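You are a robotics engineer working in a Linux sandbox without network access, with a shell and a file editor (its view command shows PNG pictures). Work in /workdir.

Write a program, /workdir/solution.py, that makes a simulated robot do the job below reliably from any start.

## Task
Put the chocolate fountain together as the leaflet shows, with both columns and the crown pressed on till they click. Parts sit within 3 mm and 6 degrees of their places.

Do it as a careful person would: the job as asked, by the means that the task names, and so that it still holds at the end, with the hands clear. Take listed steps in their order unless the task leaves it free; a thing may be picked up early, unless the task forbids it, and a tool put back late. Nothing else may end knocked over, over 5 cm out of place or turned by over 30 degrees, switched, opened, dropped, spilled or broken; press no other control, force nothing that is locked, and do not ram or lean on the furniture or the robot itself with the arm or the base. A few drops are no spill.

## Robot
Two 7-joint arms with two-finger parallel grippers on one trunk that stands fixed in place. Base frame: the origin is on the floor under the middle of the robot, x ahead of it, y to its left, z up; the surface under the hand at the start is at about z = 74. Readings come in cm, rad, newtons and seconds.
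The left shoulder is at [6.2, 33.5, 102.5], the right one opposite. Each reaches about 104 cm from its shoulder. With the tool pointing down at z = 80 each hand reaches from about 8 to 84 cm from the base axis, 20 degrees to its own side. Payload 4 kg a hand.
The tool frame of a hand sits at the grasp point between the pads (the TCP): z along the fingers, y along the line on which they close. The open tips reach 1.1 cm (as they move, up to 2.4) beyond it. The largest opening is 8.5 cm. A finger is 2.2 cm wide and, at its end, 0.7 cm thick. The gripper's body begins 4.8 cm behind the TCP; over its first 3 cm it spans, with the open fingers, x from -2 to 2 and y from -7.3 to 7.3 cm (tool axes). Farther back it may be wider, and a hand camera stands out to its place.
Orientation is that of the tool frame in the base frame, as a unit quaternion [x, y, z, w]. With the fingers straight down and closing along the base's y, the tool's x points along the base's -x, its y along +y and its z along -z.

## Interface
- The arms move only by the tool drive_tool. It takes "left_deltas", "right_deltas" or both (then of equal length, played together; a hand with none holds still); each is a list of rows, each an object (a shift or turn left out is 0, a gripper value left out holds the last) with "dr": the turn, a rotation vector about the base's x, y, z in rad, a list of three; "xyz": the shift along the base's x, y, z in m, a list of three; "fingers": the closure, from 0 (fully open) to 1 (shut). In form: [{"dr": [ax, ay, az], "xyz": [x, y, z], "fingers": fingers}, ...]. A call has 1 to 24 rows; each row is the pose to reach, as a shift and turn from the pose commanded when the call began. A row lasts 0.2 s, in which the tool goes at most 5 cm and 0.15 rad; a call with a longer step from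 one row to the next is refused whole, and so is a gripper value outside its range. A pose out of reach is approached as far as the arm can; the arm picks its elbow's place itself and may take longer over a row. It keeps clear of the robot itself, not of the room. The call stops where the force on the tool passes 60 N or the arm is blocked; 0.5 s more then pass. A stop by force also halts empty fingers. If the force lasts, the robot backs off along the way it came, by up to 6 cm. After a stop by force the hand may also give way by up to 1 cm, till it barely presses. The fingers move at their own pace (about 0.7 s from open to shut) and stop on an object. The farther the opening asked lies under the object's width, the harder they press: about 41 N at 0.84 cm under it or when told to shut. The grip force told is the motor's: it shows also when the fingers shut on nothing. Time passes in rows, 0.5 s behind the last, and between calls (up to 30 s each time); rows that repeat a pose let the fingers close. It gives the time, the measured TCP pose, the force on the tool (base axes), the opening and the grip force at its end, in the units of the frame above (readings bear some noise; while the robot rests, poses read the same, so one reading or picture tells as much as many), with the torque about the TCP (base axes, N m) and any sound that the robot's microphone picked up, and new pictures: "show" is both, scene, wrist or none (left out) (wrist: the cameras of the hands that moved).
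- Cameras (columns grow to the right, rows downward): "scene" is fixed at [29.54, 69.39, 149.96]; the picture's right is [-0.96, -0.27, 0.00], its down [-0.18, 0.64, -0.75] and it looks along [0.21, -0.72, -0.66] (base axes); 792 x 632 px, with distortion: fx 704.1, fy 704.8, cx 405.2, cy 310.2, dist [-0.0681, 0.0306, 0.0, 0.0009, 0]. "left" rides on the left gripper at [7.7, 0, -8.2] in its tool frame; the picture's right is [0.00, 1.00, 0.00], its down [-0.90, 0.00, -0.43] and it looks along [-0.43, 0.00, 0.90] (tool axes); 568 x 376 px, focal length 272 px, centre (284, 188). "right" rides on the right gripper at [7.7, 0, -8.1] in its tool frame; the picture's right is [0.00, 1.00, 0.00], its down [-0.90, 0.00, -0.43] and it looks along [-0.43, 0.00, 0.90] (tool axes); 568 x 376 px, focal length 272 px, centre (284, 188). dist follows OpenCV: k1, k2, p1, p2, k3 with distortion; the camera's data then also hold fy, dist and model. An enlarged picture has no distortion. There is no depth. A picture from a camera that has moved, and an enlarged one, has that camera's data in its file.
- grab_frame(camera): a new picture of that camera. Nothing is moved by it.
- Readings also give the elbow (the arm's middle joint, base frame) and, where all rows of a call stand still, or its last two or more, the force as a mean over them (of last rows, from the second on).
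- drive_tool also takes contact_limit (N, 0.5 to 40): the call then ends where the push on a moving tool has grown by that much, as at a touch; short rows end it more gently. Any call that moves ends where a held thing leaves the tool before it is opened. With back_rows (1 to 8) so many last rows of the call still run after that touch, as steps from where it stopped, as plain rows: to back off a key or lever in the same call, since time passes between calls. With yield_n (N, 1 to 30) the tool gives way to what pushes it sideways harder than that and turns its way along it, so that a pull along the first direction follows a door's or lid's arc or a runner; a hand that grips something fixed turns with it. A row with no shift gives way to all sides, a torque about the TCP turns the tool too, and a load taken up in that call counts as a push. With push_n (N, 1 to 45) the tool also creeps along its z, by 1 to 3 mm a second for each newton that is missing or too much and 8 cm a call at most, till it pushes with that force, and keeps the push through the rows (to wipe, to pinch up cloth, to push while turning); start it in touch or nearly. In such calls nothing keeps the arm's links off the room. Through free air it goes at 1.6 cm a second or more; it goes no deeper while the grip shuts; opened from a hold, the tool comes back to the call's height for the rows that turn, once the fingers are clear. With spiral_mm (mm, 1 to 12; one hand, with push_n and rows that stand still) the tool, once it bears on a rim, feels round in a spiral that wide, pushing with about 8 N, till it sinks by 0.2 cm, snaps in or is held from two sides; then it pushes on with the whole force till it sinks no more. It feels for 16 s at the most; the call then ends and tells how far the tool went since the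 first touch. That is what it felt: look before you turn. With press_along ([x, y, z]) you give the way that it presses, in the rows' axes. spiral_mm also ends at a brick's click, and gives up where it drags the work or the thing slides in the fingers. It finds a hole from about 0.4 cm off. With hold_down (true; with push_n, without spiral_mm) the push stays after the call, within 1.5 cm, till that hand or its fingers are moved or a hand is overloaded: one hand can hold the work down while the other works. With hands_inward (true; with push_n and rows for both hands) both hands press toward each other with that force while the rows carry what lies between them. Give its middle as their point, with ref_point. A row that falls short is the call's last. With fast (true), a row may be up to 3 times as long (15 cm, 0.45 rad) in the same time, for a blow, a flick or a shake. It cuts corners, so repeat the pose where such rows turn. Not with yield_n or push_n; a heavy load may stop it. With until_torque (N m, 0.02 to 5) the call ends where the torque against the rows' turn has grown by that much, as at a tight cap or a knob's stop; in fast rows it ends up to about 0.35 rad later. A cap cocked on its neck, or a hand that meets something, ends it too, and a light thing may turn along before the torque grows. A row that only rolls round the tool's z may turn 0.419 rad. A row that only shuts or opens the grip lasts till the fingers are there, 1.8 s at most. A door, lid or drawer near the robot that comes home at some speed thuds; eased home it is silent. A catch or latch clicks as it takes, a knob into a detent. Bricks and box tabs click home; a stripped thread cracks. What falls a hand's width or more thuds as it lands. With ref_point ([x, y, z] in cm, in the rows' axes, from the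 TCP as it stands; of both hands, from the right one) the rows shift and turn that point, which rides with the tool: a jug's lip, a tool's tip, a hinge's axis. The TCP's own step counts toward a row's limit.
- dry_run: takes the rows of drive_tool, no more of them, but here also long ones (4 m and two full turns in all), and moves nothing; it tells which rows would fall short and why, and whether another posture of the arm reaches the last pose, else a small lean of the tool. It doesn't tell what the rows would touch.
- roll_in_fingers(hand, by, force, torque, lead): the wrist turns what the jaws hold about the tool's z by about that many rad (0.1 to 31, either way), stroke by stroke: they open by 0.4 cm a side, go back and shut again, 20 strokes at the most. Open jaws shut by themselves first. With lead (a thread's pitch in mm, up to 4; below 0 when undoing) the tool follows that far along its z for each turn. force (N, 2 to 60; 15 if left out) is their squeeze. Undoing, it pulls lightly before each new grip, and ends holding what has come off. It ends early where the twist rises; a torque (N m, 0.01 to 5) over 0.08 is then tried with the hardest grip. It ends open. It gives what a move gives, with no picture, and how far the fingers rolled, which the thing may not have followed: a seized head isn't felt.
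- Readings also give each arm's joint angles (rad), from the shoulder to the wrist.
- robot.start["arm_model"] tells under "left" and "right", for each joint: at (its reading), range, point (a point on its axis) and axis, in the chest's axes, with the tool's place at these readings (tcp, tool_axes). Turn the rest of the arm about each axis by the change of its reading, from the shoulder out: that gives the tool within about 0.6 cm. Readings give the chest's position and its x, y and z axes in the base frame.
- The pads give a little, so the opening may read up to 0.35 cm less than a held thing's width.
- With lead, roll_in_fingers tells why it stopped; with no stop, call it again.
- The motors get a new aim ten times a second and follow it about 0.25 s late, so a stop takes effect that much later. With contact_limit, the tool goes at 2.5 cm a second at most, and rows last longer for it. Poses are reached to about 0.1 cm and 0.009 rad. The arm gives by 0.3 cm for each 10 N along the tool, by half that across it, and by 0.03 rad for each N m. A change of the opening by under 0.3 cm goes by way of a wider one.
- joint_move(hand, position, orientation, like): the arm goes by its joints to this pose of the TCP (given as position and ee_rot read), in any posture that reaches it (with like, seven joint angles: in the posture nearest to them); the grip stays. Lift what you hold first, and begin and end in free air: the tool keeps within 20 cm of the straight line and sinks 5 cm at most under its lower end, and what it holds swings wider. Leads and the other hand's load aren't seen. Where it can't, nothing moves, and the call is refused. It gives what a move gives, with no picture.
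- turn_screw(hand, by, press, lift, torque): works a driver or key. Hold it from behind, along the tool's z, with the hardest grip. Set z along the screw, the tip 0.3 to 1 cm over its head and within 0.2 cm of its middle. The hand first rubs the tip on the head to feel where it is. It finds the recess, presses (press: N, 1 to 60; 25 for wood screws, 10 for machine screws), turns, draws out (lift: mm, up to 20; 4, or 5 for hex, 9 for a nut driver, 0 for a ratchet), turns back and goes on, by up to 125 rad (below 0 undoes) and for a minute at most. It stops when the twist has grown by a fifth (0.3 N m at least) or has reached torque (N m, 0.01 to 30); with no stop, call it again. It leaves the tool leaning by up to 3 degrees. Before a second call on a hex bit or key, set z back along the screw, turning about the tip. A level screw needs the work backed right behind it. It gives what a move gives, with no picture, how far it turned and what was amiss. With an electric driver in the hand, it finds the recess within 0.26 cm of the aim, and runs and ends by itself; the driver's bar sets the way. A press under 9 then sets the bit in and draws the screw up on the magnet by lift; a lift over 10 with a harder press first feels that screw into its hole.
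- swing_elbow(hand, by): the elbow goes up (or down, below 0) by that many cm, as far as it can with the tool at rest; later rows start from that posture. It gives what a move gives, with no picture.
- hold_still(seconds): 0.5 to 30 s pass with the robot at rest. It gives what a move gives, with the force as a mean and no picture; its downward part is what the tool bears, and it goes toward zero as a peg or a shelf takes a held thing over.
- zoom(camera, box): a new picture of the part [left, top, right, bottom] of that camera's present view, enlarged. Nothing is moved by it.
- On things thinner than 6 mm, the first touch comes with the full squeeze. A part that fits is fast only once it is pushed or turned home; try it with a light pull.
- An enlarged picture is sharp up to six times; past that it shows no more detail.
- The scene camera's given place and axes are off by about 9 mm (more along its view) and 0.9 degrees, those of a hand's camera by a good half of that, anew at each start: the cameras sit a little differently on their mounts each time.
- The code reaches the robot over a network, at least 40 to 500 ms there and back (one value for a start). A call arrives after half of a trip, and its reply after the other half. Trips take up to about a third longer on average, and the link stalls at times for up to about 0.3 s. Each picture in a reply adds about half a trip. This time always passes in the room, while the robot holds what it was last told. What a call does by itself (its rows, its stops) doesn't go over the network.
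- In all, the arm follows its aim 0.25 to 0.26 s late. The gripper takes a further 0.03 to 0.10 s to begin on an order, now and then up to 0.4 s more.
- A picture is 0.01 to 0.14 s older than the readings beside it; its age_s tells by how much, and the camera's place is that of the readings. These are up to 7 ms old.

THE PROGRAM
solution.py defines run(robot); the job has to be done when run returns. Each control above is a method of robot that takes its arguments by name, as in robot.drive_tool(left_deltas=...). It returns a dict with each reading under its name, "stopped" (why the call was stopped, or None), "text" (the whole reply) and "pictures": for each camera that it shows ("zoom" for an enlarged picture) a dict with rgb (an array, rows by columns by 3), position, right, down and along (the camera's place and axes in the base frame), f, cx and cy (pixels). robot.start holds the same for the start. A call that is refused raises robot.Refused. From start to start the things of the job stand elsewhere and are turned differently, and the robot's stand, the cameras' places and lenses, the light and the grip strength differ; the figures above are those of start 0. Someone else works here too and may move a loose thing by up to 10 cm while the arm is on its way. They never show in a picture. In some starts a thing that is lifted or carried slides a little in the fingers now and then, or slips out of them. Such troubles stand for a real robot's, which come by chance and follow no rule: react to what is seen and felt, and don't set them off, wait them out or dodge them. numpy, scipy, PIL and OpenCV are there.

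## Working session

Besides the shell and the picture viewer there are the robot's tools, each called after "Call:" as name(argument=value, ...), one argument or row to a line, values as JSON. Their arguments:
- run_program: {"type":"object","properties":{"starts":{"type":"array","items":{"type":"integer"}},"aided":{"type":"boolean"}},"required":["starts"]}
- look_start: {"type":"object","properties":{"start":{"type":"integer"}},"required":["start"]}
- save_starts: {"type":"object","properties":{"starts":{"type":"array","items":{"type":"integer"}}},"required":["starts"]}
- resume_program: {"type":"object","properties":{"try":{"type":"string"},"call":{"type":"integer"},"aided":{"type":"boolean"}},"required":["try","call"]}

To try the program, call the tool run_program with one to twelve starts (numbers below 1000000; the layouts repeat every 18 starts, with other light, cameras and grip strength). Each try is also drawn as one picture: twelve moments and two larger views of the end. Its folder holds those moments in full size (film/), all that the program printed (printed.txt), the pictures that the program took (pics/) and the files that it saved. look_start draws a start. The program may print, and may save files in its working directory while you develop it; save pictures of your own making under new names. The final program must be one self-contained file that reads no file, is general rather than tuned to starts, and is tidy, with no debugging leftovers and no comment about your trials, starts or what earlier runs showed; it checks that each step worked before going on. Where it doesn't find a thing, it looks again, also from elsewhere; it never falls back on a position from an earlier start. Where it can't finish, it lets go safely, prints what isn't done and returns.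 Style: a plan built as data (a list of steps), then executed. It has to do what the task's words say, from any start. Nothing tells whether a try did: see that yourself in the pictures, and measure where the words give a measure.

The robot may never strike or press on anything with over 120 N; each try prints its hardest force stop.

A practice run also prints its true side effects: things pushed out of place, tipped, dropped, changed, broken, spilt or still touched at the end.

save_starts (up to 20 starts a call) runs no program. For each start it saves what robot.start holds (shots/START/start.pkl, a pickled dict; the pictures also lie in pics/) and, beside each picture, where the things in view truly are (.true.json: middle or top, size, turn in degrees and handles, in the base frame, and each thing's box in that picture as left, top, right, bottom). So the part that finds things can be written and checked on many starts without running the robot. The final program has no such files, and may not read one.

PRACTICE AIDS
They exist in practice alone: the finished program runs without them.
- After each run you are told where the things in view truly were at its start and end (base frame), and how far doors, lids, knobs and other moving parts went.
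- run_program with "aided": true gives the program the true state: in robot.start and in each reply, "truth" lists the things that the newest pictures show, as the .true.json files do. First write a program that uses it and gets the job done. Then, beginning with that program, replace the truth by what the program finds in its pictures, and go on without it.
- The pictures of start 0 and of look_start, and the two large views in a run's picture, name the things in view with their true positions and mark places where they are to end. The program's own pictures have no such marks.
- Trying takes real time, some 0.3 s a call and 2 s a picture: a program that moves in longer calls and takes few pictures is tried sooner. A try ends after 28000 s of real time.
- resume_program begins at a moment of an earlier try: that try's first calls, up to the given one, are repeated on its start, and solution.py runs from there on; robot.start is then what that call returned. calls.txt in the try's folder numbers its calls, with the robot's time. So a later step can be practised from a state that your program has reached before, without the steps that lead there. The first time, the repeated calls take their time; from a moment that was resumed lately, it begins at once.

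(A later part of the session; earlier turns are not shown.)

```bash
cd /workdir && cat src/30_arms.py src/40_plan.py src/50_bench.py
```

```text
# ---------------------------------------------------------------- arms

UPPER_ARM, FOREARM, WRIST_TO_TCP = 42.1, 31.4, 31.0
GRIP_STIFFNESS = 42.0
CREEP = 0.11
SIDE = {"left": 1, "right": -1}
OTHER = {"left": "right", "right": "left"}
LENS = np.array([7.7, 0.0, -8.15])
BODY_BALLS = np.array([(0, 0, -6.8, 2.2), (0, 0, -10.5, 4.0), (8.3, 0, -9.7, 2.4), (5.5, 0, -11, 1.5),
                       (-5, 0, -12, 2.8), (6, 2.5, -17, 3), (6, -2.5, -17, 3)]
                      + [(0, 0, z, 4.8) for z in range(-14, -35, -4)])


class Trouble(Exception):
    """A step didn't go as planned."""


def leaning(yaw, lean, place=(0.0, 0.0, 0.0)):
    """A tool pose with the camera on top and the fingers pointing down and, by lean, out along yaw."""
    return pose_of(place, yaw * UP) @ pose_of(turn=(0, -lean, 0)) @ pose_of(turn=(np.pi, 0, 0))


def hand_balls(opening):
    """Balls (x, y, z, radius) in tool axes that stand in for the hand."""
    corners = np.vstack([box_corners(*box) for box in finger_boxes(opening)])
    corners = np.vstack([corners, corners * [0, 1, 1]])
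    corners = np.vstack([corners, corners * [1, -1, 1]])
    return np.vstack([np.c_[corners, np.zeros(len(corners))], BODY_BALLS])


class Arms:
    """The robot's controls in terms of tool poses."""

    def __init__(self, robot):
        self.robot = robot
        self.readings = dict(robot.start)
        self.mounts = {hand: np.eye(4) for hand in HANDS}
        self.shoulders = {hand: np.add(robot.start["chest position"], robot.start["arm_model"][hand]["point"][1])
                          for hand in HANDS}
        self.loads = {}
        self.clicks = self.pops = 0

    def call(self, control, **arguments):
        """Runs a control; keeps count of the joints heard to click and to pop, and watches what the hands hold."""
        try:
            reply = getattr(self.robot, control)(**arguments)
        except self.robot.Refused as refusal:
            raise Trouble(f"the robot refused a call: {refusal}") from refusal
        self.readings.update(reply)
        for line in reply["text"].splitlines():
            if line.startswith("heard"):
                self.clicks += line.count("snap") + line.count("click")
                self.pops += line.count("pop")
        for hand, width in list(self.loads.items()):
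            if self.opening(hand) < width - 0.55 or "left the tool" in reply["text"]:
                del self.loads[hand]
                raise Trouble("it slipped out of the fingers")
        return reply

    def tool(self, hand):
        turn = Rotation.from_quat(self.readings[hand + "_ee_rot"]).as_rotvec()
        return pose_of(self.readings[hand + "_position"], turn)

    def opening(self, hand):
        return self.readings[hand + "_grip_width"]

    def force(self, hand):
        return np.array(self.readings[hand + "_ft_force"])

    def bearing(self, hand, point):
        x, y = np.asarray(point)[:2] - self.shoulders[hand][:2]
        return float(np.arctan2(y, x))

    def posture(self, hand, tool):
        """The joint angles that reach a pose with the elbow at its highest."""
        mirror = np.diag([1, SIDE[hand], 1])
        wrist = mirror @ (on_axis(tool, -WRIST_TO_TCP) - self.shoulders[hand])
        elbow = np.arccos(np.clip((wrist @ wrist - UPPER_ARM ** 2 - FOREARM ** 2) / (2 * UPPER_ARM * FOREARM), -1, 1))
        bearing = np.arctan2(wrist[1], wrist[0])
        shoulder = (np.arctan2(norm(wrist[:2]), wrist[2])
                    - np.arctan2(FOREARM * np.sin(elbow), UPPER_ARM + FOREARM * np.cos(elbow)))
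        forearm = (pose_of(turn=bearing * UP) @ pose_of(turn=(0, shoulder + elbow, 0)))[:3, :3]
        axes = forearm.T @ mirror @ tool[:3, :3] @ mirror
        return np.array([-bearing, shoulder, 0.0, elbow, np.arctan2(axes[1, 2], axes[0, 2]),
                         np.arccos(np.clip(axes[2, 2], -1, 1)), np.arctan2(-axes[2, 1], axes[2, 0])])

    def strain(self, hand, tool):
        """0 for a comfortable pose, about 1 near a joint's limit, infinite beyond it."""
        joints = self.posture(hand, tool)
        limits = np.array([(-2.0, 2.0), (-1.0, 1.8), (-1, 1), (0.35, 2.42), (-2.6, 2.6), (0.1, 1.92), (-2.8, 2.8)])
        easy = np.array([(-1.2, 1.2), (-0.3, 1.4), (0, 0), (0.80, 2.15), (-1.3, 1.3), (0.4, 1.60), (-2.0, 2.0)])
        excess = np.maximum((joints[:, None] - easy) / (limits - easy), 0)
        return np.inf if excess.max() > 1 else float((excess ** 2).sum())

    def shift(self, hand, shift, turn=(0.0, 0.0, 0.0), pace=3.5, **options):
        """Moves the tool by a shift and turn, pace cm a row; tells whether it went all the way."""
        shift, turn = np.array(shift, float), np.array(turn, float)
        count = int(max(norm(shift) / pace, norm(turn) / 0.12)) + 1
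        for done in range(0, count, 24):
            shares = np.arange(1, min(24, count - done) + 1) / count
            rows = [{"xyz": (share * shift / 100).tolist(), "dr": (share * turn).tolist()} for share in shares]
            if self.call("drive_tool", **{hand + "_deltas": rows}, **options)["stopped"]:
                return False
        return True

    def move(self, hand, target, **options):
        """Moves the tool straight to a pose; turns finer than the arm can make are left out."""
        tool = self.tool(hand)
        turn = turn_between(tool, target)
        return self.shift(hand, target[:3, 3] - tool[:3, 3], turn * (norm(turn) > 0.008), **options)

    def settle(self, hand, target, tolerance=0.07):
        """Takes out what is left between the tool and a pose that it has all but reached."""
        for _ in range(4):
            miss = target[:3, 3] - self.tool(hand)[:3, 3]
            if np.abs(miss).max() < tolerance:
                break
            self.shift(hand, 0.8 * miss)

    def reached(self, hand, target):
        tool = self.tool(hand)
        return norm((target - tool)[:3, 3]) < 1.0 and norm(turn_between(tool, target)) < 0.06

    def raise_elbow(self, hand):
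        highest = self.shoulders[hand][2] + UPPER_ARM * np.cos(self.posture(hand, self.tool(hand))[1])
        sag = highest - self.readings[hand + "_elbow"][2]
        if sag > 2.0:
            self.call("swing_elbow", hand=hand, by=float(sag))

    def swing(self, hand, target):
        """Goes to a pose in free air by the joints, into the posture with the elbow up."""
        self.call("joint_move", hand=hand, position=target[:3, 3].tolist(),
                  orientation=Rotation.from_matrix(target[:3, :3]).as_quat().tolist(),
                  like=self.posture(hand, target).tolist())

    def set_opening(self, hand, opening):
        closure = float(np.clip(1 - opening / FULL_OPENING, 0, 1))
        self.call("drive_tool", **{hand + "_deltas": [{"fingers": closure}] * 2})

    def grip(self, hand, width):
        self.set_opening(hand, 0.0)
        if abs(self.opening(hand) - width) > 0.45:
            raise Trouble("the fingers didn't close on it")
        self.loads[hand] = self.opening(hand)

    def ease_grip(self, hand, force):
        """Holds on with no more than about this force."""
        opening = self.loads[hand] - 0.1 - force / GRIP_STIFFNESS
        for _ in range(4):
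            self.set_opening(hand, opening)
            excess = self.readings[hand + "_gripper_force"] - force
            if abs(excess) < 0.2 * force:
                break
            opening += excess / GRIP_STIFFNESS

    def release(self, hand, opening):
        self.loads.pop(hand, None)
        self.set_opening(hand, opening)

    def press(self, hand, direction, depth, force):
        """Creeps on till a click is heard, by no more than depth and force; tells whether one was."""
        clicks = self.clicks
        row = {"xyz": (CREEP * direction / 100).tolist()}
        for _ in range(int(depth / CREEP)):
            self.call("drive_tool", **{hand + "_deltas": [row] * 4})
            if self.clicks > clicks or -self.force(hand) @ direction > force:
                break
        return self.clicks > clicks

    def look(self, hand):
        picture = self.call("grab_frame", camera=hand)["pictures"][hand]
        return View(picture, hand, self.tool(hand), self.opening(hand), self.mounts)

    def look_closely(self, view, points, margin):
        """An enlarged picture of the points and margin cm round them; the hand must be where it took the view."""
        pixels = view.project(np.array(points))
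        half = np.ptp(pixels, axis=0) / 2 + margin * view.scale_at(np.mean(points, 0))
        half = view.size * np.clip((half / view.size).max(), 1 / 12, 1 / 2)
        middle = np.clip((pixels.min(0) + pixels.max(0)) / 2, half, view.size - half)
        box = np.r_[middle - half, middle + half].tolist()
        picture = self.call("zoom", camera=view.hand, box=box)["pictures"]["zoom"]
        return View(picture, view.hand, view.tool, view.opening, self.mounts)


# ---------------------------------------------------------------- the plan

@dataclass(frozen=True)
class Step:
    """One picture of the leaflet: a part is threaded on the post of an earlier one."""
    part: str
    post: str
    seat: float           # height of the part's foot over the table once it is home
    mouth: float          # height of its bore's lower end over its foot
    width: float          # its width where it is gripped
    tips: float           # height of the fingers' lowest corner over its foot
    leans: tuple          # the leans of the hand that suit it, best first
    click_grip: float = 0  # for a part that clicks: the light grip (N) with which it is pressed on
    keyed: bool = False   # it fits only in quarter turns

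    def grip(self, lean):
        """The tool's pose in the part's frame."""
        height = self.tips + PAD_DEPTH * np.cos(lean) + 1.1 * np.sin(lean)
        return leaning(0.0, lean, height * UP) @ inverse(self.pads)

    @property
    def pads(self):
        """Where the pads bear on the part, in the tool's frame."""
        return pose_of((tip_reach(self.width) - PAD_DEPTH) * UP)

    @property
    def opening(self):
        return min(self.width + 2.6, FULL_OPENING)


@dataclass(frozen=True)
class Push:
    """A push with the fingertips on a part, which sends the joint under it home again if that has popped."""
    part: str
    tip: tuple            # where the fingertips' middle touches it: (ahead of its axis, over its foot)
    opening: float
    lean: float
    slant: float          # of the push, from the vertical
    force: float

    @property
    def tool(self):
        """The tool's pose in the part's frame."""
        return leaning(0.0, self.lean, (self.tip[0], 0, self.tip[1])) @ pose_of(-tip_reach(self.opening) * UP)


PAD_DEPTH = 1.0
PAST_AUGER = (0.6, 0.75, 0.52, 0.9)
PLAN = [
    Step("basin", post="spindle", seat=7.0, mouth=0.0, width=2.7, tips=0.58, leans=(0.6, 0.7, 0.4)),
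    Step("auger", post="spindle", seat=8.9, mouth=0.0, width=0.9, tips=12.75, leans=(0.25, 0.35), keyed=True),
    Step("lower column", post="basin", seat=7.4, mouth=0.0, width=3.5, tips=6.7, leans=PAST_AUGER, click_grip=14),
    Step("large tier", post="lower column", seat=11.2, mouth=1.4, width=4.3, tips=1.95, leans=PAST_AUGER),
    Step("upper column", post="lower column", seat=15.35, mouth=0.0, width=3.5, tips=5.0, leans=PAST_AUGER,
         click_grip=8),
    Step("middle tier", post="upper column", seat=16.0, mouth=1.2, width=4.3, tips=2.0, leans=PAST_AUGER),
    Step("small tier", post="upper column", seat=19.1, mouth=0.9, width=4.3, tips=1.42, leans=PAST_AUGER),
    Step("crown", post="upper column", seat=22.0, mouth=0.0, width=5.6, tips=1.1, leans=PAST_AUGER, click_grip=16),
]
MENDING = [
    Push("crown", tip=(0.95, 3.15), opening=4.7, lean=0.5, slant=0.0, force=5.5),
    Push("small tier", tip=(0.95, 1.5), opening=6.2, lean=0.5, slant=0.0, force=5.5),
    Push("large tier", tip=(-5.45, 0.65), opening=0.0, lean=0.72, slant=0.72, force=9.0),
]
SEATS = {"base": 0.0, "spindle": 0.0, **{step.part: step.seat for step in PLAN}}
POST_TOPS = {"spindle": 10.3, "basin": 8.8, "lower column": 16.9, "upper column": 23.2}
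STAND_HEIGHT = 1.4


# ---------------------------------------------------------------- the table

LEVEL_SLACK = (0.3, 0.3, 0.02, 0, 0, 0)
SEEN = 0.5


class Fountain:
    """The parts joined so far as one shape; only those without play on their posts show their edges."""

    FIRM = ("base", "basin", "lower column", "upper column")

    def __init__(self, names):
        self.names = names
        self.height = max(SEATS[name] + SHAPES[name].height for name in names)
        self.radius = max(SHAPES[name].radius for name in names)

    def hides(self, points, eye):
        return np.any([SHAPES[name].hides(points - SEATS[name] * UP, eye - SEATS[name] * UP)
                       for name in self.names], 0)

    def edges(self, eye, spacing):
        curves = [(points + SEATS[name] * UP, tangents) for name in self.names if name in self.FIRM
                  for points, tangents in SHAPES[name].curves(eye - SEATS[name] * UP, spacing)]
        points, tangents = map(np.concatenate, zip(*curves))
        seen = ~self.hides(points, eye)
        return points[seen], tangents[seen]


class Table:
    """Keeps track of what stands where, and takes the hands about over it."""

    def __init__(self, arms):
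        self.arms = arms
        self.level = 74.0
        self.places = {}
        self.joined = ["base"]

    def shape(self, name):
        return Fountain(self.joined) if name == "base" else SHAPES[name]

    def home(self, name):
        return nudged(self.places["base"], SEATS[name] * UP)

    def things(self, but=()):
        """(shape, pose) of all that is known to stand on the table."""
        poses = {**self.places, **{name: self.home(name) for name in self.joined if "base" in self.places}}
        return [(SHAPES[name], pose) for name, pose in poses.items() if name not in but]

    def mounted(self, but=None):
        """(shape, pose) of the parts on the base."""
        return [(SHAPES[name], self.home(name)) for name in self.joined[1:] if name != but]

    def clearance(self, tool, opening, but=()):
        balls = hand_balls(opening)
        centres = transform(tool, balls[:, :3])
        gaps = [(centres[:, 2] - self.level - balls[:, 3])[balls[:, 2] < -1].min()]
        for shape, pose in self.things(but):
            local = transform(inverse(pose), centres) - shape.height / 2 * UP
            outside = np.c_[norm(local[:, :2]) - shape.radius, np.abs(local[:, 2]) - shape.height / 2]
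            gaps.append((norm(np.maximum(outside, 0)) - balls[:, 3]).min())
        return min(gaps)

    # ---- getting about

    def safe_height(self):
        return self.level + max(Fountain(self.joined).height, 17.0) + 6.0

    def cost(self, hand, tool, opening, height, but):
        """How awkward it is to come down from a height to a pose; infinite if it can't be done."""
        arms = self.arms
        cost = max(arms.strain(hand, tool), arms.strain(hand, nudged(tool, max(height - tool[2, 3], 3) * UP)))
        if np.isfinite(cost):
            gap = self.clearance(tool, opening, but)
            across = max(-SIDE[hand] * tool[1, 3], 0)
            cost += np.inf if gap < 0.3 or across > 36 else max(2.5 - gap, 0) ** 2 / 2 + (across / 20) ** 2
            cost += 0.3 * wrapped(yaw_of(tool) - 0.7 * arms.bearing(hand, tool[:3, 3])) ** 2
        return cost

    def best_spin(self, hand, pose, grip, opening, height, but, spins=np.arange(0, 2 * np.pi, 0.1)):
        """The cost and tool pose of the best way round a part's axis, for a tool pose given in its frame."""
        tools = [pose @ pose_of(turn=spin * UP) @ grip for spin in spins]
        return min(((self.cost(hand, tool, opening, height, but), tool) for tool in tools), key=lambda pair: pair[0])

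    def cross(self, hand, target, pace=3.5):
        """Moves a hand to a pose through the free air over the things."""
        arms = self.arms
        arms.move(hand, target, pace=pace)
        arms.raise_elbow(hand)
        if not arms.reached(hand, target):
            arms.move(hand, target, pace=pace)
        if not arms.reached(hand, target):
            arms.swing(hand, target)

    def travel(self, hand, target):
        """Takes an empty hand up, across and down to a pose."""
        arms = self.arms
        tool = arms.tool(hand)
        if norm(tool[:2, 3] - target[:2, 3]) > 1.5 or norm(turn_between(tool, target)) > 0.1:
            if tool[2, 3] < self.safe_height() - 0.5:
                arms.shift(hand, (self.safe_height() - tool[2, 3]) * UP, pace=2.0)
            self.cross(hand, nudged(target, max(self.safe_height() - target[2, 3], 0) * UP))
        if norm(arms.tool(hand)[:3, 3] - target[:3, 3]) > 0.5:
            if not arms.move(hand, target, pace=1.0, contact_limit=6):
                raise Trouble("the hand met something on its way")

    def park(self, hand):
        rest = leaning(0.5 * SIDE[hand], 0.6, (50, 60 * SIDE[hand], self.level + 42))
        if norm(self.arms.tool(hand)[:3, 3] - rest[:3, 3]) > 3:
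            self.travel(hand, rest)

    # ---- looking

    def look_at(self, hand, target, distance, slant, yaw):
        """A view of the target from slant off the vertical, or as near to that as the arm can get."""
        natural = self.arms.bearing(hand, target)
        for ease in np.linspace(0, 1, 11):
            heading, tip = yaw + ease * (natural - yaw), slant + ease ** 2 * (0.15 - slant)
            tool = leaning(heading, tip + 0.35)
            lens = target + (distance + 8 * ease) * ring(-np.sin(tip), np.cos(tip), heading)
            tool[:3, 3] = lens - tool[:3, :3] @ LENS
            if self.arms.strain(hand, tool) < 0.8 and self.clearance(tool, self.arms.opening(hand)) > 1.5:
                break
        self.park(OTHER[hand])
        self.travel(hand, tool)
        return self.arms.look(hand)

    def views_round(self, hand, target, distance):
        for yaw, slant in ((0.5, 0.2), (-0.1, -0.15), (-0.3, 0.6), (-1.1, 0.25)):
            yield self.look_at(hand, target, distance, slant, yaw * SIDE[hand])

    def survey(self):
        """Finds the parts and, from seeing them from several sides, how the cameras sit on the hands."""
        arms, views = self.arms, []
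        for hand in HANDS:
            arms.shift(hand, max(self.level + 34 - arms.tool(hand)[2, 3], 0) * UP)
            arms.swing(hand, leaning(0.0, 0.6, (58, 32 * SIDE[hand], self.level + 38)))
            views.append(arms.look(hand))
        for hand in HANDS:
            self.travel(hand, leaning(0.0, 0.35, (42, 17 * SIDE[hand], self.level + 40)))
            views.append(arms.look(hand))
        spots = [group[0][1].pose[:2, 3] for group in identify(views, RIMS, self.level, 1.0).values()]
        if not spots:
            raise Trouble("no part of the fountain is to be seen")
        middle = np.array([*np.median(spots, 0), self.level])
        for hand in HANDS:
            views += self.views_round(hand, middle + (0, 14 * SIDE[hand], 0), 40)
        places, self.level = calibrate(views, identify(views, RIMS, self.level, 1.0), arms.mounts, self.level)
        self.places = {name: pose for name, pose in places.items()
                       if sum(judge([view], SHAPES[name], pose).share > SEEN for view in views) >= 2}
        if "stand" in self.places:
            self.put("stand", self.places["stand"])

    def put(self, name, pose):
        """Notes where on the table a thing stands; the auger goes with its stand."""
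        if name == "stand" and "auger" not in self.joined:
            self.places["auger"] = nudged(pose, STAND_HEIGHT * UP)
        self.places[name] = pose

    def confirm(self, view, name, covers=()):
        """Measures a thing again where it was last seen; tells whether it is still there."""
        shape, known = self.shape(name), self.places[name]
        sighting = fit([view], shape, snap([view], shape, known, 0.6, covers), LEVEL_SLACK, covers)
        note("confirm", name, sighting)
        if sighting.share >= SEEN:
            self.put(name, nudged(known, [*(sighting.pose - known)[:2, 3], 0]))
        return sighting.share >= SEEN

    def discover(self, view, name, reach=np.inf):
        """Looks all over a view for an upright thing, up to reach from its last place; tells whether it is there."""
        telltale = "basin" if name == "base" and "basin" in self.joined else name
        level = self.level + (SEATS[telltale] if name == "base" else 0)
        own = self.joined if name == "base" else (name, "auger")
        last = self.places.get(name, np.eye(4))
        for sighting in sorted(spot(view, telltale, level, 0.02), key=lambda sighting: -sighting.evidence):
            place = sighting.pose[:2, 3]
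            note("discover", name, sighting)
            if (sighting.share > SEEN + 0.05 and norm(place - last[:2, 3]) < reach
                    and all(norm(place - pose[:2, 3]) > 3 for _, pose in self.things(but=own))):
                self.put(name, pose_of([*place, self.level], yaw_of(last) * UP))
                return True
        return False

    def review(self, view):
        """Follows the things that should show in a view, in case somebody has moved one."""
        for name in [name for name in self.places if name in RIMS]:
            covers = self.things(but=self.joined if name == "base" else (name,))
            outline = Outline(view, self.shape(name), self.places[name], covers)
            if len(outline.points) > 0.6 * outline.whole and not self.confirm(view, name, covers):
                self.discover(view, name, reach=13)

    def search(self, name):
        """Looks for an upright thing round its last place, then all over the table."""
        last = [self.places[name][:2, 3]] if name in self.places else []
        for x, y in last or [(50, 0), (55, 30), (55, -30)]:
            for view in self.views_round("left" if y >= 0 else "right", np.array([x, y, self.level]), 38):
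                if self.discover(view, name):
                    return
        raise Trouble(f"the {name} isn't to be seen upright on the table")

    def inspect(self, name, look):
        """Calls look for a view of a thing till it shows where it was expected, and gives that view."""
        for _ in range(5):
            if name not in self.places:
                self.search(name)
            expected = self.places[name]
            view = look()
            if not (self.confirm(view, name) or self.discover(view, name, reach=13)):
                self.search(name)
            elif norm((self.places[name] - expected)[:2, 3]) < 0.5:
                return view
        raise Trouble(f"the {name} doesn't stay where it is seen")

    def measure_spindle(self, hand):
        """Finds the base's axis, and how its square drive is turned."""
        def look():
            target = on_axis(self.places["base"], 9.5)
            return self.look_at(hand, target, 21, 0.2, 0.7 * self.arms.bearing(hand, target))

        shape, view = SHAPES["spindle"], self.inspect("base", look)
        close, covers = self.arms.look_closely(view, [on_axis(self.places["base"], 9.0)], 2.0), self.mounted()
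        guesses = [snap([close], shape, nudged(self.places["base"], turn=yaw * UP), 0.25, covers)
                   for yaw in np.arange(0, np.pi / 2, np.pi / 18)]
        best = best_of(fit([close], shape, guess, (0.1, 0.1, 0.02, 0, 0, 0.2), covers) for guess in guesses)
        note("spindle", best)
        if best.share < 0.3:
            raise Trouble("the spindle isn't to be seen")
        self.put("base", pose_of([*best.pose[:2, 3], self.level], yaw_of(best.pose) * UP))

    def measure_auger(self, hand):
        """Finds how the auger is turned on its peg."""
        def look():
            target = on_axis(self.places["stand"], 9.0)
            return self.look_at(hand, target, 29, 0.55, 0.7 * self.arms.bearing(hand, target))

        shape, view = SHAPES["auger"], self.inspect("stand", look)
        pose = self.places["auger"]
        close = self.arms.look_closely(view, [on_axis(pose, 0), on_axis(pose, shape.height)], 1.0)
        guesses = [snap([close], shape, nudged(pose, turn=yaw * UP), 0.2) for yaw in np.arange(0, 2 * np.pi, 0.3)]
        guesses.sort(key=lambda guess: -judge([close], shape, guess).share)
        best = best_of(fit([close], shape, guess, (0.1, 0.1, 0.05, 0.005, 0.005, 0.3), reaches=(6, 3, 2, 1.5)) for guess in guesses[:4])
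        note("auger", best)
        if best.share < SEEN:
            raise Trouble("the auger isn't on its peg")
        self.put("auger", best.pose)
```

```bash
cd /workdir && cat src/60_job.py; cat dev/hook.py; cat dev/sum.sh
```

```text
# ---------------------------------------------------------------- one step

class Fitting:
    """One attempt at a step of the plan."""

    def __init__(self, table, step):
        self.table, self.arms, self.step, self.shape = table, table.arms, step, SHAPES[step.part]
        self.hand = None      # the hand that does it
        self.held = None      # the part's pose in the tool's frame
        self.origin = None    # where the part was picked up

    def run(self):
        self.approach()
        self.pick_up()
        self.carry()
        self.thread()
        if self.step.click_grip:
            self.click()
        self.let_go()
        self.check()

    def pose(self):
        return self.arms.tool(self.hand) @ self.held

    def above_seat(self):
        return self.pose()[2, 3] - self.table.level - self.step.seat

    def carrying_height(self):
        """The height at which the part's foot passes over everything."""
        return max(on_axis(pose, shape.height)[2] for shape, pose in self.table.things(but=[self.step.part])) + 2.5

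    def best_placing(self, hand, grip):
        step, table = self.step, self.table
        return table.best_spin(hand, table.home(step.part), grip, step.opening, self.carrying_height() + grip[2, 3],
                               [step.part, *table.joined], np.arange(0, 2 * np.pi, np.pi / 2 if step.keyed else 0.1))

    def choose_grip(self):
        """Picks the hand, and gives the tool's pose in the part's frame."""
        step, table = self.step, self.table
        pose, spins, options = table.places[step.part], np.arange(0, 2 * np.pi, 0.1), []
        for hand in HANDS:
            for rank, lean in enumerate(step.leans):
                for some in (spins[:, None] if step.keyed else [spins]):
                    cost, tool = table.best_spin(hand, pose, step.grip(lean), step.opening, table.safe_height(),
                                                 [step.part], some)
                    if np.isfinite(cost):
                        grip = inverse(pose) @ tool
                        options.append((cost + self.best_placing(hand, grip)[0] + 0.25 * rank, hand, grip))
        cost, hand, grip = min(options, key=lambda option: option[0], default=(np.inf, None, None))
        note("cost", float(cost), hand)
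        if not np.isfinite(cost):
            raise Trouble("no hand can grip it where it is")
        self.hand = hand
        return grip

    def hover(self):
        """Takes the open hand to just over the part, with a look at its neighbours on the way."""
        table, arms = self.table, self.arms
        self.held = inverse(self.choose_grip())
        tool = table.places[self.step.part] @ inverse(self.held)
        table.park(OTHER[self.hand])
        table.travel(self.hand, nudged(tool, max(table.safe_height() - tool[2, 3], 7) * UP))
        if not self.step.keyed:
            expected = dict(table.places)
            view = arms.look(self.hand)
            table.review(view)
            if any(norm((table.places[name] - pose)[:2, 3]) > 1 for name, pose in expected.items()):
                raise Trouble("things have been moved")
        arms.set_opening(self.hand, self.step.opening)
        table.travel(self.hand, nudged(tool, 7 * UP))
        return arms.look(self.hand)

    def approach(self):
        """Finds the part and brings the open fingers round it."""
        table, step = self.table, self.step
        for name in ("base", "stand" if step.keyed else step.part):
            if name not in table.places:
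                table.search(name)
        if step.post == "spindle":
            self.choose_grip()
            table.measure_spindle(self.hand)
        if step.keyed:
            table.measure_auger(self.hand)
            self.hover()
        else:
            table.inspect(step.part, self.hover)
        pose = table.places[step.part]
        table.travel(self.hand, nudged(pose @ inverse(self.held), 0.3 * UP))
        self.arms.settle(self.hand, pose @ inverse(self.held))
        sighting = fit([self.arms.look(self.hand)], self.shape, pose, LEVEL_SLACK)
        note("between", sighting, (sighting.pose - pose)[:3, 3])
        if sighting.share < 0.3:
            raise Trouble("it isn't between the fingers")

    def pick_up(self):
        self.arms.grip(self.hand, self.step.width)
        self.origin = self.table.places.pop(self.step.part)
        self.held = inverse(self.arms.tool(self.hand)) @ self.origin
        self.arms.shift(self.hand, 2.5 * UP, pace=0.4)
        self.look_in_hand()

    def look_in_hand(self):
        """Measures the part in the fingers, where it may have slid or swung; gives the wide and the close view."""
        step, shape, view = self.step, self.shape, self.arms.look(self.hand)
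        pose, pads = view.tool @ self.held, view.tool @ step.pads
        ends = [on_axis(pose, step.mouth), on_axis(pose, min(shape.height, step.tips + 2))]
        close = self.arms.look_closely(view, ends, step.width / 2 + 0.8)
        views, slack = [close if step.keyed else view], (0.2, 0.05, 0.2, 0.005, 0.05, 0.005)
        sighting = fit(views, shape, snap(views, shape, pose, 0.15), slack, frame=pads)
        if sighting.share < 0.65:
            slides = [pads @ pose_of((x, 0, z), (0, swing, 0)) @ inverse(pads) @ pose
                      for x, z in grid(1.4, 0.1) for swing in np.arange(-0.36, 0.37, 0.02)]
            scores = Outline(view, shape, pose, gap=5.0).agreement(np.array(slides))
            sighting = best_of([sighting] + [fit(views, shape, fit([view], shape, slides[index], slack, frame=pads).pose,
                                                 slack, frame=pads) for index in np.argsort(-scores)[:4]])
        note("in hand", sighting, "moved", (inverse(pads) @ sighting.pose @ inverse(pose) @ pads)[:3, 3], np.degrees(turn_between(pose, sighting.pose) @ pads[:3, :3]))
        if sighting.share < 0.4:
            raise Trouble("it isn't to be seen in the fingers")
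        self.held = inverse(view.tool) @ sighting.pose
        return view, close

    def look_at_post(self, view):
        """Measures the fountain's axis on the post itself; tells whether that showed well enough."""
        table, post = self.table, self.step.post
        shape, covers = SHAPES[post], [(self.shape, view.tool @ self.held)] + table.mounted(but=post)
        sighting = fit([view], shape, snap([view], shape, table.home(post), 0.15, covers), LEVEL_SLACK, covers)
        note("post", sighting)
        seen = sighting.share > 0.4 and sighting.matched > 40
        if seen:
            table.put("base", nudged(table.places["base"], [*(sighting.pose - table.home(post))[:2, 3], 0]))
        return seen

    def lift_over(self, tool):
        """Takes the part up and across till it is over where this tool pose would hold it."""
        height = self.carrying_height()
        self.arms.shift(self.hand, max(height - self.pose()[2, 3], 0) * UP, pace=1.5)
        self.table.cross(self.hand, nudged(tool, (height - (tool @ self.held)[2, 3]) * UP), pace=2.0)

    def carry(self):
        """Brings the part to just over the fountain's top, stopping short first for a look past it."""
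        table, step = self.table, self.step
        cost, seated = self.best_placing(self.hand, inverse(self.held))
        if not np.isfinite(cost):
            raise Trouble("the hand can't bring it to the base as it holds it")
        if "basin" in table.joined:
            self.lift_over(nudged(seated, ring(-self.shape.radius - 1.5, 0.0, yaw_of(seated))))
            view, _ = self.look_in_hand()
            if not table.confirm(view, "base", [(self.shape, self.pose())]):
                del table.places["base"]
                raise Trouble("the base isn't where it was")
            self.look_at_post(self.arms.look_closely(view, [on_axis(table.places["base"], POST_TOPS[step.post])], 2.5))
            self.arms.shift(self.hand, [*(table.places["base"] - self.pose())[:2, 3], 0], pace=2.0)
        else:
            self.lift_over(seated)
        self.lower(Fountain(table.joined).height + 0.8)

    def aim(self, height, offset=(0, 0, 0)):
        """The tool's pose that has the part's mouth on the fountain's axis, at a height over the table."""
        goal = on_axis(self.table.places["base"], height) + offset
        return nudged(self.arms.tool(self.hand), goal - on_axis(self.pose(), self.step.mouth))

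    def mouth_height(self):
        return on_axis(self.pose(), self.step.mouth)[2] - self.table.level

    def lower(self, height, offset=(0, 0, 0)):
        """Takes the part's mouth down the axis to a height; tells whether nothing was in the way."""
        return self.arms.move(self.hand, self.aim(height, offset), pace=0.5, contact_limit=4)

    def line_up(self):
        """Sets the part upright and measures it and the post; tells whether the post showed."""
        for _ in range(3):
            view, close = self.look_in_hand()
            pose = view.tool @ self.held
            if tilt_of(pose) < 0.012:
                break
            upright = nudged(view.tool, turn=turn_onto(pose[:3, 2], UP), about=on_axis(pose, self.step.mouth))
            self.arms.move(self.hand, upright, contact_limit=6)
        return self.look_at_post(close)

    def thread(self):
        """Slides the part down its post to the seat, or to the catch; where it snags, it tries again beside."""
        arms, step = self.arms, self.step
        short = 0.2 if step.click_grip else 0.0
        twists = [0.0, 0.27, -0.54, 0.81, -1.08] if step.keyed else [0.0, 0.0]
        for offset, twist in [(np.zeros(3), t) for t in twists] + [(o, 0.27 * step.keyed) for o in ring(0.17, 0.0, np.arange(6) * 2 * np.pi / 6)]:
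            if twist:
                arms.move(self.hand, nudged(arms.tool(self.hand), turn=twist * UP, about=self.pose()[:3, 3]))
            if not self.line_up() and "basin" not in self.table.joined:
                raise Trouble("the spindle doesn't show through the basin's hole")
            entry = POST_TOPS[step.post] + 0.3
            free = True
            if self.mouth_height() > entry:
                arms.settle(self.hand, self.aim(self.mouth_height(), offset))
                free = self.lower(entry, offset)
                if free:
                    arms.settle(self.hand, self.aim(entry, offset), 0.05)
            if free:
                arms.shift(self.hand, (short - self.above_seat()) * UP, pace=0.25, contact_limit=5)
            if self.above_seat() > short + 0.2:
                self.look_in_hand()
            note("above seat", float(self.above_seat()), free)
            if self.above_seat() <= short + 0.2:
                return
            arms.shift(self.hand, (1.0 + max(entry - self.mouth_height(), 0)) * UP, pace=0.4)
        raise Trouble("it doesn't slide down to its seat")

    def click(self):
        """Presses the part on in a light grip, so that the pads give and the jolt spares the joints under it."""
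        for firmness in (1.0, 1.6, 2.5):
            clicks = self.arms.clicks
            self.arms.ease_grip(self.hand, firmness * self.step.click_grip)
            if self.arms.clicks > clicks or self.arms.press(self.hand, -UP, 0.9, 8 * firmness):
                return
        raise Trouble("it didn't click")

    def let_go(self):
        self.arms.release(self.hand, self.step.opening)
        top = max(self.carrying_height(), on_axis(self.pose(), self.shape.height)[2] + 2.5)
        self.arms.shift(self.hand, max(top + 3.5 - self.arms.tool(self.hand)[2, 3], 4) * UP, pace=1.5)

    def check(self):
        """Makes sure that the part has stayed on its seat."""
        table, view = self.table, self.arms.look(self.hand)
        home = table.home(self.step.part)
        home = nudged(home, turn=(yaw_of(self.pose()) - yaw_of(home)) * UP)
        sighting = fit([view], self.shape, home, (0.2, 0.2, 0.1, 0.03, 0.03, 0), table.mounted())
        note("after", sighting, (sighting.pose - home)[:3, 3])
        if sighting.share < 0.3 or norm((sighting.pose - home)[:3, 3]) > 0.7 or tilt_of(sighting.pose) > 0.1:
            raise Trouble("it doesn't sit on its seat")
        table.joined.append(self.step.part)
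        table.confirm(view, "base")

    def give_up(self):
        """Puts a part that is still held back where it came from, and frees the hand."""
        arms = self.arms
        if self.hand in arms.loads:
            with suppress(Trouble):
                tool = self.origin @ inverse(self.held)
                self.lift_over(tool)
                if arms.move(self.hand, nudged(tool, 2 * UP), pace=1.0, contact_limit=4):
                    arms.settle(self.hand, nudged(tool, 2 * UP))
                    arms.shift(self.hand, -2.2 * UP, pace=0.25, contact_limit=4)
        if self.origin is not None:
            self.table.places[self.step.part] = pose_of([*self.pose()[:2, 3], self.table.level])
        if self.hand:
            arms.release(self.hand, self.step.opening)


# ---------------------------------------------------------------- the job

ATTEMPTS = 6


def carry_out(table, step):
    for attempt in range(1, ATTEMPTS + 1):
        fitting = Fitting(table, step)
        try:
            return fitting.run()
        except Trouble as trouble:
            print(f"{step.part}: {trouble}")
            fitting.give_up()
            if attempt == ATTEMPTS or 'upright on' in str(trouble) or 'its peg' in str(trouble):
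                raise


def push_home(table, push):
    arms = table.arms
    options = {hand: table.best_spin(hand, table.home(push.part), push.tool, push.opening, table.safe_height(),
                                     table.joined) for hand in HANDS}
    hand = min(HANDS, key=lambda hand: options[hand][0])
    tool = options[hand][1]
    direction = ring(np.sin(push.slant), -np.cos(push.slant), yaw_of(tool))
    table.park(OTHER[hand])
    arms.set_opening(hand, push.opening)
    table.travel(hand, nudged(tool, -6 * direction))
    arms.settle(hand, nudged(tool, -6 * direction))
    if arms.move(hand, nudged(tool, -0.4 * direction), pace=0.4, contact_limit=3):
        arms.press(hand, direction, 1.4, push.force)
    arms.move(hand, nudged(tool, -6 * direction), pace=1.0)


def mend(table):
    """Pushes the joints home again, from the top down, if one was heard to pop."""
    arms = table.arms
    joints = sum(bool(step.click_grip) for step in PLAN if step.part in table.joined)
    pushes = [push for push in MENDING if push.part in table.joined]
    for _ in range(3):
        if arms.clicks - arms.pops < joints:
            for push in pushes:
                push_home(table, push)
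    note("joints", joints, arms.clicks, arms.pops)
    if pushes and arms.clicks - arms.pops < joints:
        raise Trouble("a joint has popped and doesn't click again")
    arms.pops = max(arms.pops, arms.clicks - joints)


def run(robot):
    table = Table(Arms(robot))
    try:
        table.survey()
        for step in PLAN:
            carry_out(table, step)
            mend(table)
        print("The fountain is together.")
    except Trouble as trouble:
        missing = [step.part for step in PLAN if step.part not in table.joined]
        print(f"Not done: {trouble}. Not put on: {', '.join(missing) or 'nothing'}.")
    for hand in sorted(HANDS, key=lambda hand: table.arms.tool(hand)[2, 3]):
        with suppress(Trouble):
            table.park(hand)


# ================= development logging (not part of the solution)
import json as _json, pickle as _pickle, time as _time, traceback as _tb
from PIL import Image as _Image
np.set_printoptions(suppress=True, precision=2, linewidth=200)
_L = {'n': 0, 'depth': 0, 'calls': 0, 'quiet': 0}
def note(*a):
    with open('log.txt', 'a') as f: print('  ' * _L['depth'] + ' '.join(_fmt(x) for x in a), file=f)
def _fmt(x):
    if isinstance(x, Sighting): return f'<{_fmt(x.pose)} {x.matched}/{x.in_view}={x.share:.2f}>'
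    if isinstance(x, np.ndarray) and x.shape == (4, 4): return f'{x[:3,3]}y{np.degrees(yaw_of(x)):.1f}t{np.degrees(tilt_of(x)):.1f}'
    if isinstance(x, View): return f'v{getattr(x,"n","")}'
    if isinstance(x, Step): return x.part
    if isinstance(x, Shape): return [k for k, v in SHAPES.items() if v is x][0]
    if isinstance(x, (list, tuple)): return '(' + ','.join(_fmt(y) for y in x[:4]) + ')'
    if isinstance(x, dict): return '{' + ', '.join(f'{k}:{_fmt(v)}' for k, v in x.items()) + '}'
    if isinstance(x, float): return f'{x:.3f}'
    return str(x)[:400]
def _trace(cls, name):
    f = getattr(cls, name)
    def g(self, *a, **k):
        note('>', name, *[x for x in a if not callable(x)], *([self.step.part] if name == 'run' else [])); _L['depth'] += 1
        try: r = f(self, *a, **k)
        except Exception as e:
            _L['depth'] -= 1; note('!', name, repr(e)); raise
        _L['depth'] -= 1
        if r is not None: note('<', name, r)
        if name == 'survey': note('level', float(self.level), *[np.r_[m[:3,3], 100*Rotation.from_matrix(m[:3,:3]).as_rotvec()] for m in self.arms.mounts.values()]); [note(k, v) for k, v in self.places.items()]
        return r
    setattr(cls, name, g)
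_SKIP = {'shape','home','things','clearance','safe_height','cost','best_spin','best_placing','viewpoint','covers','others','mounted','put','confirm','discover','pose','above_seat','carrying_height','aim','mouth_height','cross','travel','park','views_round','lower','look_in_hand','look_at_post','choose_grip','lift_over'}
for _c in [globals()[n] for n in ('Table','Fitting') if n in globals()]:
    for _n, _f in list(vars(_c).items()):
        if type(_f).__name__ == 'function' and not _n.startswith('_') and _n not in _SKIP: _trace(_c, _n)
_vinit = View.__init__
def _vi(self, picture, hand, tool, opening, mounts):
    _vinit(self, picture, hand, tool, opening, mounts)
    _L['n'] += 1; self.n = _L['n']
    _Image.fromarray(picture['rgb']).save(f'v{self.n}.png', compress_level=1)
    _pickle.dump(({k: v for k, v in picture.items() if k != 'rgb'}, hand, tool, opening, dict(mounts), _L.get('truth')), open(f'v{self.n}.pkl', 'wb'))
View.__init__ = _vi
_call = Arms.call
def _c2(self, control, **k):
    try: r = _call(self, control, **k)
    except Exception as e:
        note('REFUSED', control, repr(e)); raise
    _L['calls'] += 1
    if 'truth' in r: _L['truth'] = r['truth']
    if control in ('zoom', 'grab_frame'):
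        note(f"#{_L['calls']}", control[:4], f"v{_L['n']+1}", *[l for l in r['text'].split('\n') if 'heard' in l]); return r
    h = k.get('hand') or ('left' if 'left_deltas' in k else 'right' if 'right_deltas' in k else _L.get('h', 'left')); _L['h'] = h
    rows = k.get(h + '_deltas', [{}])
    extra = [l.replace("the force on the tool changed by as much as was asked; the commanded pose now lies on the row's line, as far along as the tool got", 'TOUCH') for l in r['text'].split('\n') if not l.startswith(('left_', 'right_', 'chest', 'time', 'left joints', 'right joints'))]
    note(f"#{_L['calls']}", control[:5], h[0], np.array(rows[-1].get('xyz', [])) * 100, {a: b for a, b in k.items() if a in ('contact_limit', 'push_n', 'spiral_mm', 'by')} or '', '->', self.tool(h), 'F', np.array(r[h + '_ft_force']), 'w', r[h + '_grip_width'], 'g', round(r[h + '_gripper_force']),
         *(['q', np.array(r[h + '_joint angles'])] if len(rows) > 4 and 'contact_limit' not in k or control != 'drive_tool' else []), *['| ' + e for e in extra])
    return r
Arms.call = _c2
#!/bin/sh
# sum.sh NNN : events of each try of a run
for d in /workdir/runs/$1_*; do echo "== $(basename $d)"; grep -E "heard|left the tool|REFUSED|^! |> run|stopped" $d/log.txt | sed -E 's/ q \[[^]]*\]//; s/^ *//; s/the commanded pose.*//; s/drive (.) \[[^]]*\] (\{[^}]*\})? ->/\1/; s/y-?[0-9.]+t[0-9.]+ / /; s/stopped in row ([0-9]+) \([a-z ]*\):/r\1/' | awk '/^> run/{printf "%s ", substr($3,1,3); next} /heard: snap$/{printf "(snap%s) ", $1; next} {print ""; print "   " substr($0,1,170)}'; echo; done
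```

```bash
cd /workdir && cat dev/common.py dev/t7.py dev/xc.py dev/x1.py; ls runs | tail -20; ls runs/023_start31 | head -20; cat runs/023_start31/printed.txt
```

```text
import json, glob, os, sys, pickle
from PIL import Image
for _f in sorted(glob.glob('/workdir/src/*.py')): exec(compile(open(_f).read(),_f,'exec'))
np.set_printoptions(suppress=True,precision=3,linewidth=170)
def loadview(f,h,mounts):
    d=json.load(open(f+'.json')); d['rgb']=np.array(Image.open(f+'.png').convert('RGB'))
    G=np.eye(4);G[:3]=np.column_stack([d[k] for k in ("right","down","along","position")])
    M=np.eye(4);M[:3]=np.column_stack([[0,1,0],[-.9028,0,-.43],[-.43,0,.9028],[7.69,0,-8.12 if h=='left' else -8.2]])
    v=View(d,h,G@inverse(M),d.get('width',8.5),mounts); v.name=f; v.rgb=d['rgb']; v.meta=d
    return v
def draw(v,items,k=1,mask=False):
    im=v.rgb.copy() if hasattr(v,'rgb') else v.image.astype(np.uint8)
    if k!=1: im=cv2.resize(im,None,fx=k,fy=k,interpolation=cv2.INTER_CUBIC)
    if mask:
        cs,_=cv2.findContours(cv2.resize(v.clear_area(),None,fx=k,fy=k).astype(np.uint8),cv2.RETR_LIST,cv2.CHAIN_APPROX_SIMPLE); cv2.drawContours(im,cs,-1,(0,255,255),1)
    for it in items:
        for q in Outline(v,*it).pixels: cv2.circle(im,tuple(int(c) for c in ((q+.5)*k-.5)*16),10,(0,0,255) if it[0] in (SHAPES['base'],SHAPES['spindle']) else (255,0,0),-1,cv2.LINE_AA,4)
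    return im
def sheet(ims,cols,out='/workdir/v/a.png'):
    ims=list(ims)
    while len(ims)%cols: ims.append(ims[0]*0)
    Image.fromarray(np.vstack([np.hstack(ims[i:i+cols]) for i in range(0,len(ims),cols)])).save(out)
TN={'base':'fountain base','stand':'peg stand','basin':'fountain basin','auger':'fountain auger','lower column':'lower fountain column','upper column':'upper fountain column','large tier':'large fountain tier','middle tier':'middle fountain tier','small tier':'small fountain tier','crown':'fountain crown'}
def mvec(m): return np.r_[m[:3,3],Rotation.from_matrix(m[:3,:3]).as_rotvec()*100]

def runview(run,n,mounts=None):
    f=f'/workdir/runs/{run}/v{n}'
    meta,hand,tool,opening,m,truth=pickle.load(open(f+'.pkl','rb')); meta['rgb']=np.array(Image.open(f+'.png').convert('RGB'))
    v=View(meta,hand,tool,opening,m if mounts is None else mounts); v.rgb=meta['rgb']; v.n=n
    v.truth={k:t for k,nm in TN.items() for t in (truth or []) if t['name']==nm}
    return v
def note(*a): pass
exec(open('/workdir/dev/common.py').read())
import time
def known_of(views,but):
    T={}
    for v in views: T.update(v.truth)
    K=[]
    for k,t in T.items():
        if k in but or t['tilt']>5: continue
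        c=np.array(t['centre'])
        if k=='base' and 'basin' in T and T['basin']['centre'][2]>82 and 'basin' not in but: c[:2]=T['basin']['centre'][:2]
        K.append((SHAPES[k],pose_of([*c[:2],t['foot_top_z'][0]])))
    return K,T
def test(run,ns,name):
    views=[runview(run,n) for n in ns]; K,T=known_of(views,[name]); t=T[name]; sh=SHAPES[name]
    t0=time.time(); E=[EdgeMap(v,K) for v in views]; t1=time.time()
    P=hunt(E,sh,np.array(t['centre'][:2])+[8,-8],74.0,K); t2=time.time()
    S=[fit(views,sh,p,(0.4,0.4,0.4,0.1,0.1,0.1),K) for p in P]
    print(run,name,t['centre'],t['tilt'],'times',round(t1-t0,1),round(t2-t1,1),round(time.time()-t2,1))
    for i in np.argsort([-s.evidence for s in S])[:4]: s=S[i]; print('  ',i,sh.middle(P[i]).round(1),sh.middle(s.pose).round(1),round(np.degrees(tilt_of(s.pose))),s.matched,round(s.share,2))
    b=max(S,key=lambda s:s.evidence)
    return [draw(v,[(sh,b.pose,K)]) for v in views[:2]]+[np.dstack([np.uint8(255*(np.min(E[0].distances,0)==0))]*3)]
if __name__=='__main__':
    ims=test('023_start23',range(66,70),'upper column')+test('023_start31',range(77,81),'upper column')+test('023_start12',(42,43,44),'lower column')
    for nm in ('auger','crown','small tier'): ims+=test('023_start10',range(5,9) if nm=='auger' else range(9,13),nm)
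    sheet(ims[:12],3)

def mk(robot, h):
    arms = Arms.__new__(Arms); arms.robot = robot; arms.readings = dict(robot.start); arms.mounts = {h: np.eye(4) for h in HANDS}; arms.clicks = arms.pops = 0; arms.loads = {}
    def show(tag='', base=(66.83, -2.43, 81.4)):
        r = arms.readings
        t = {x['name']: x for x in r.get('truth', [])}
        F = np.array(r[h + '_ft_force']); T = np.array(r[h + '_ft_torque'])
        M = T + np.cross(arms.tool(h)[:3, 3] - base, F) / 100
        note('@', tag, arms.tool(h), 'F', F, 'M', M, *[f"{n.split()[0][:5]+n.split()[-1][:3]}{t[n]['foot_top_z'][0]}/{t[n]['tilt']}" for n in ('fountain basin', 'lower fountain column', 'upper fountain column', 'fountain crown') if n in t],
             *[l[:150] for l in r['text'].split('\n') if not l.startswith(('left', 'right', 'chest', 'time'))])
    def go(d, turn=(0, 0, 0), n=1, still=4, tag='', **k):
        d = np.array(d, float); turn = np.array(turn, float)
        rows = [{'xyz': (d * (i + 1) / n / 100).tolist(), 'dr': (turn * (i + 1) / n).tolist()} for i in range(n)]
        arms.call('drive_tool', **{h + '_deltas': rows + rows[-1:] * still}, **k); show(tag)
    return arms, go, show

def run(robot):
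    arms = Arms(robot)
    P = pose_of((52,0,112),(np.pi/2,0,0))
    crown = PLAN[7]
    def best(h, grip, spins):
        return min((P@pose_of(turn=s*UP)@grip for s in spins), key=lambda t: arms.strain(h,t))
    R = best('right', crown.grip(0.6), np.arange(0,6.28,0.1))
    gl = leaning(0,2.5,0.5*UP)@pose_of(-1.2*UP)
    s0 = yaw_of(inverse(P)@R)
    L = best('left', gl, [s0+np.pi/2, s0-np.pi/2])
    note('@', arms.strain('right',R), arms.strain('left',L), arms.posture('right',R), arms.posture('left',L))
    arms.swing('right', nudged(R,(0,-25,0))); arms.swing('left', nudged(L,(0,15,0)))
    arms.set_opening('left',4.3); arms.move('left',L)
    arms.move('right',R@pose_of(-7*UP))
    arms.move('right',R,pace=1,contact_limit=4)
    note('@', arms.tool('right'), R, arms.tool('left'), L)
    arms.look('right'); arms.look('left')
021_start1
022_start4
022_start6
022_start7
022_start8
023_start10
023_start12
023_start14
023_start15
023_start16
023_start17
023_start23
023_start27
023_start29
023_start31
024_start16
025_start17
026_start29
027_start14
028_start0
calls.txt
film
film.png
log.txt
pics
printed.txt
solution.py
v1.pkl
v1.png
v10.pkl
v10.png
v11.pkl
v11.png
v12.pkl
v12.png
v13.pkl
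v13.png
v14.pkl
v14.png
v15.pkl
basin: the spindle doesn't show through the basin's hole
upper column: it slipped out of the fingers
upper column: the upper column isn't to be seen upright on the table
Not done: the upper column isn't to be seen upright on the table. Not put on: upper column, middle tier, small tier, crown.
```

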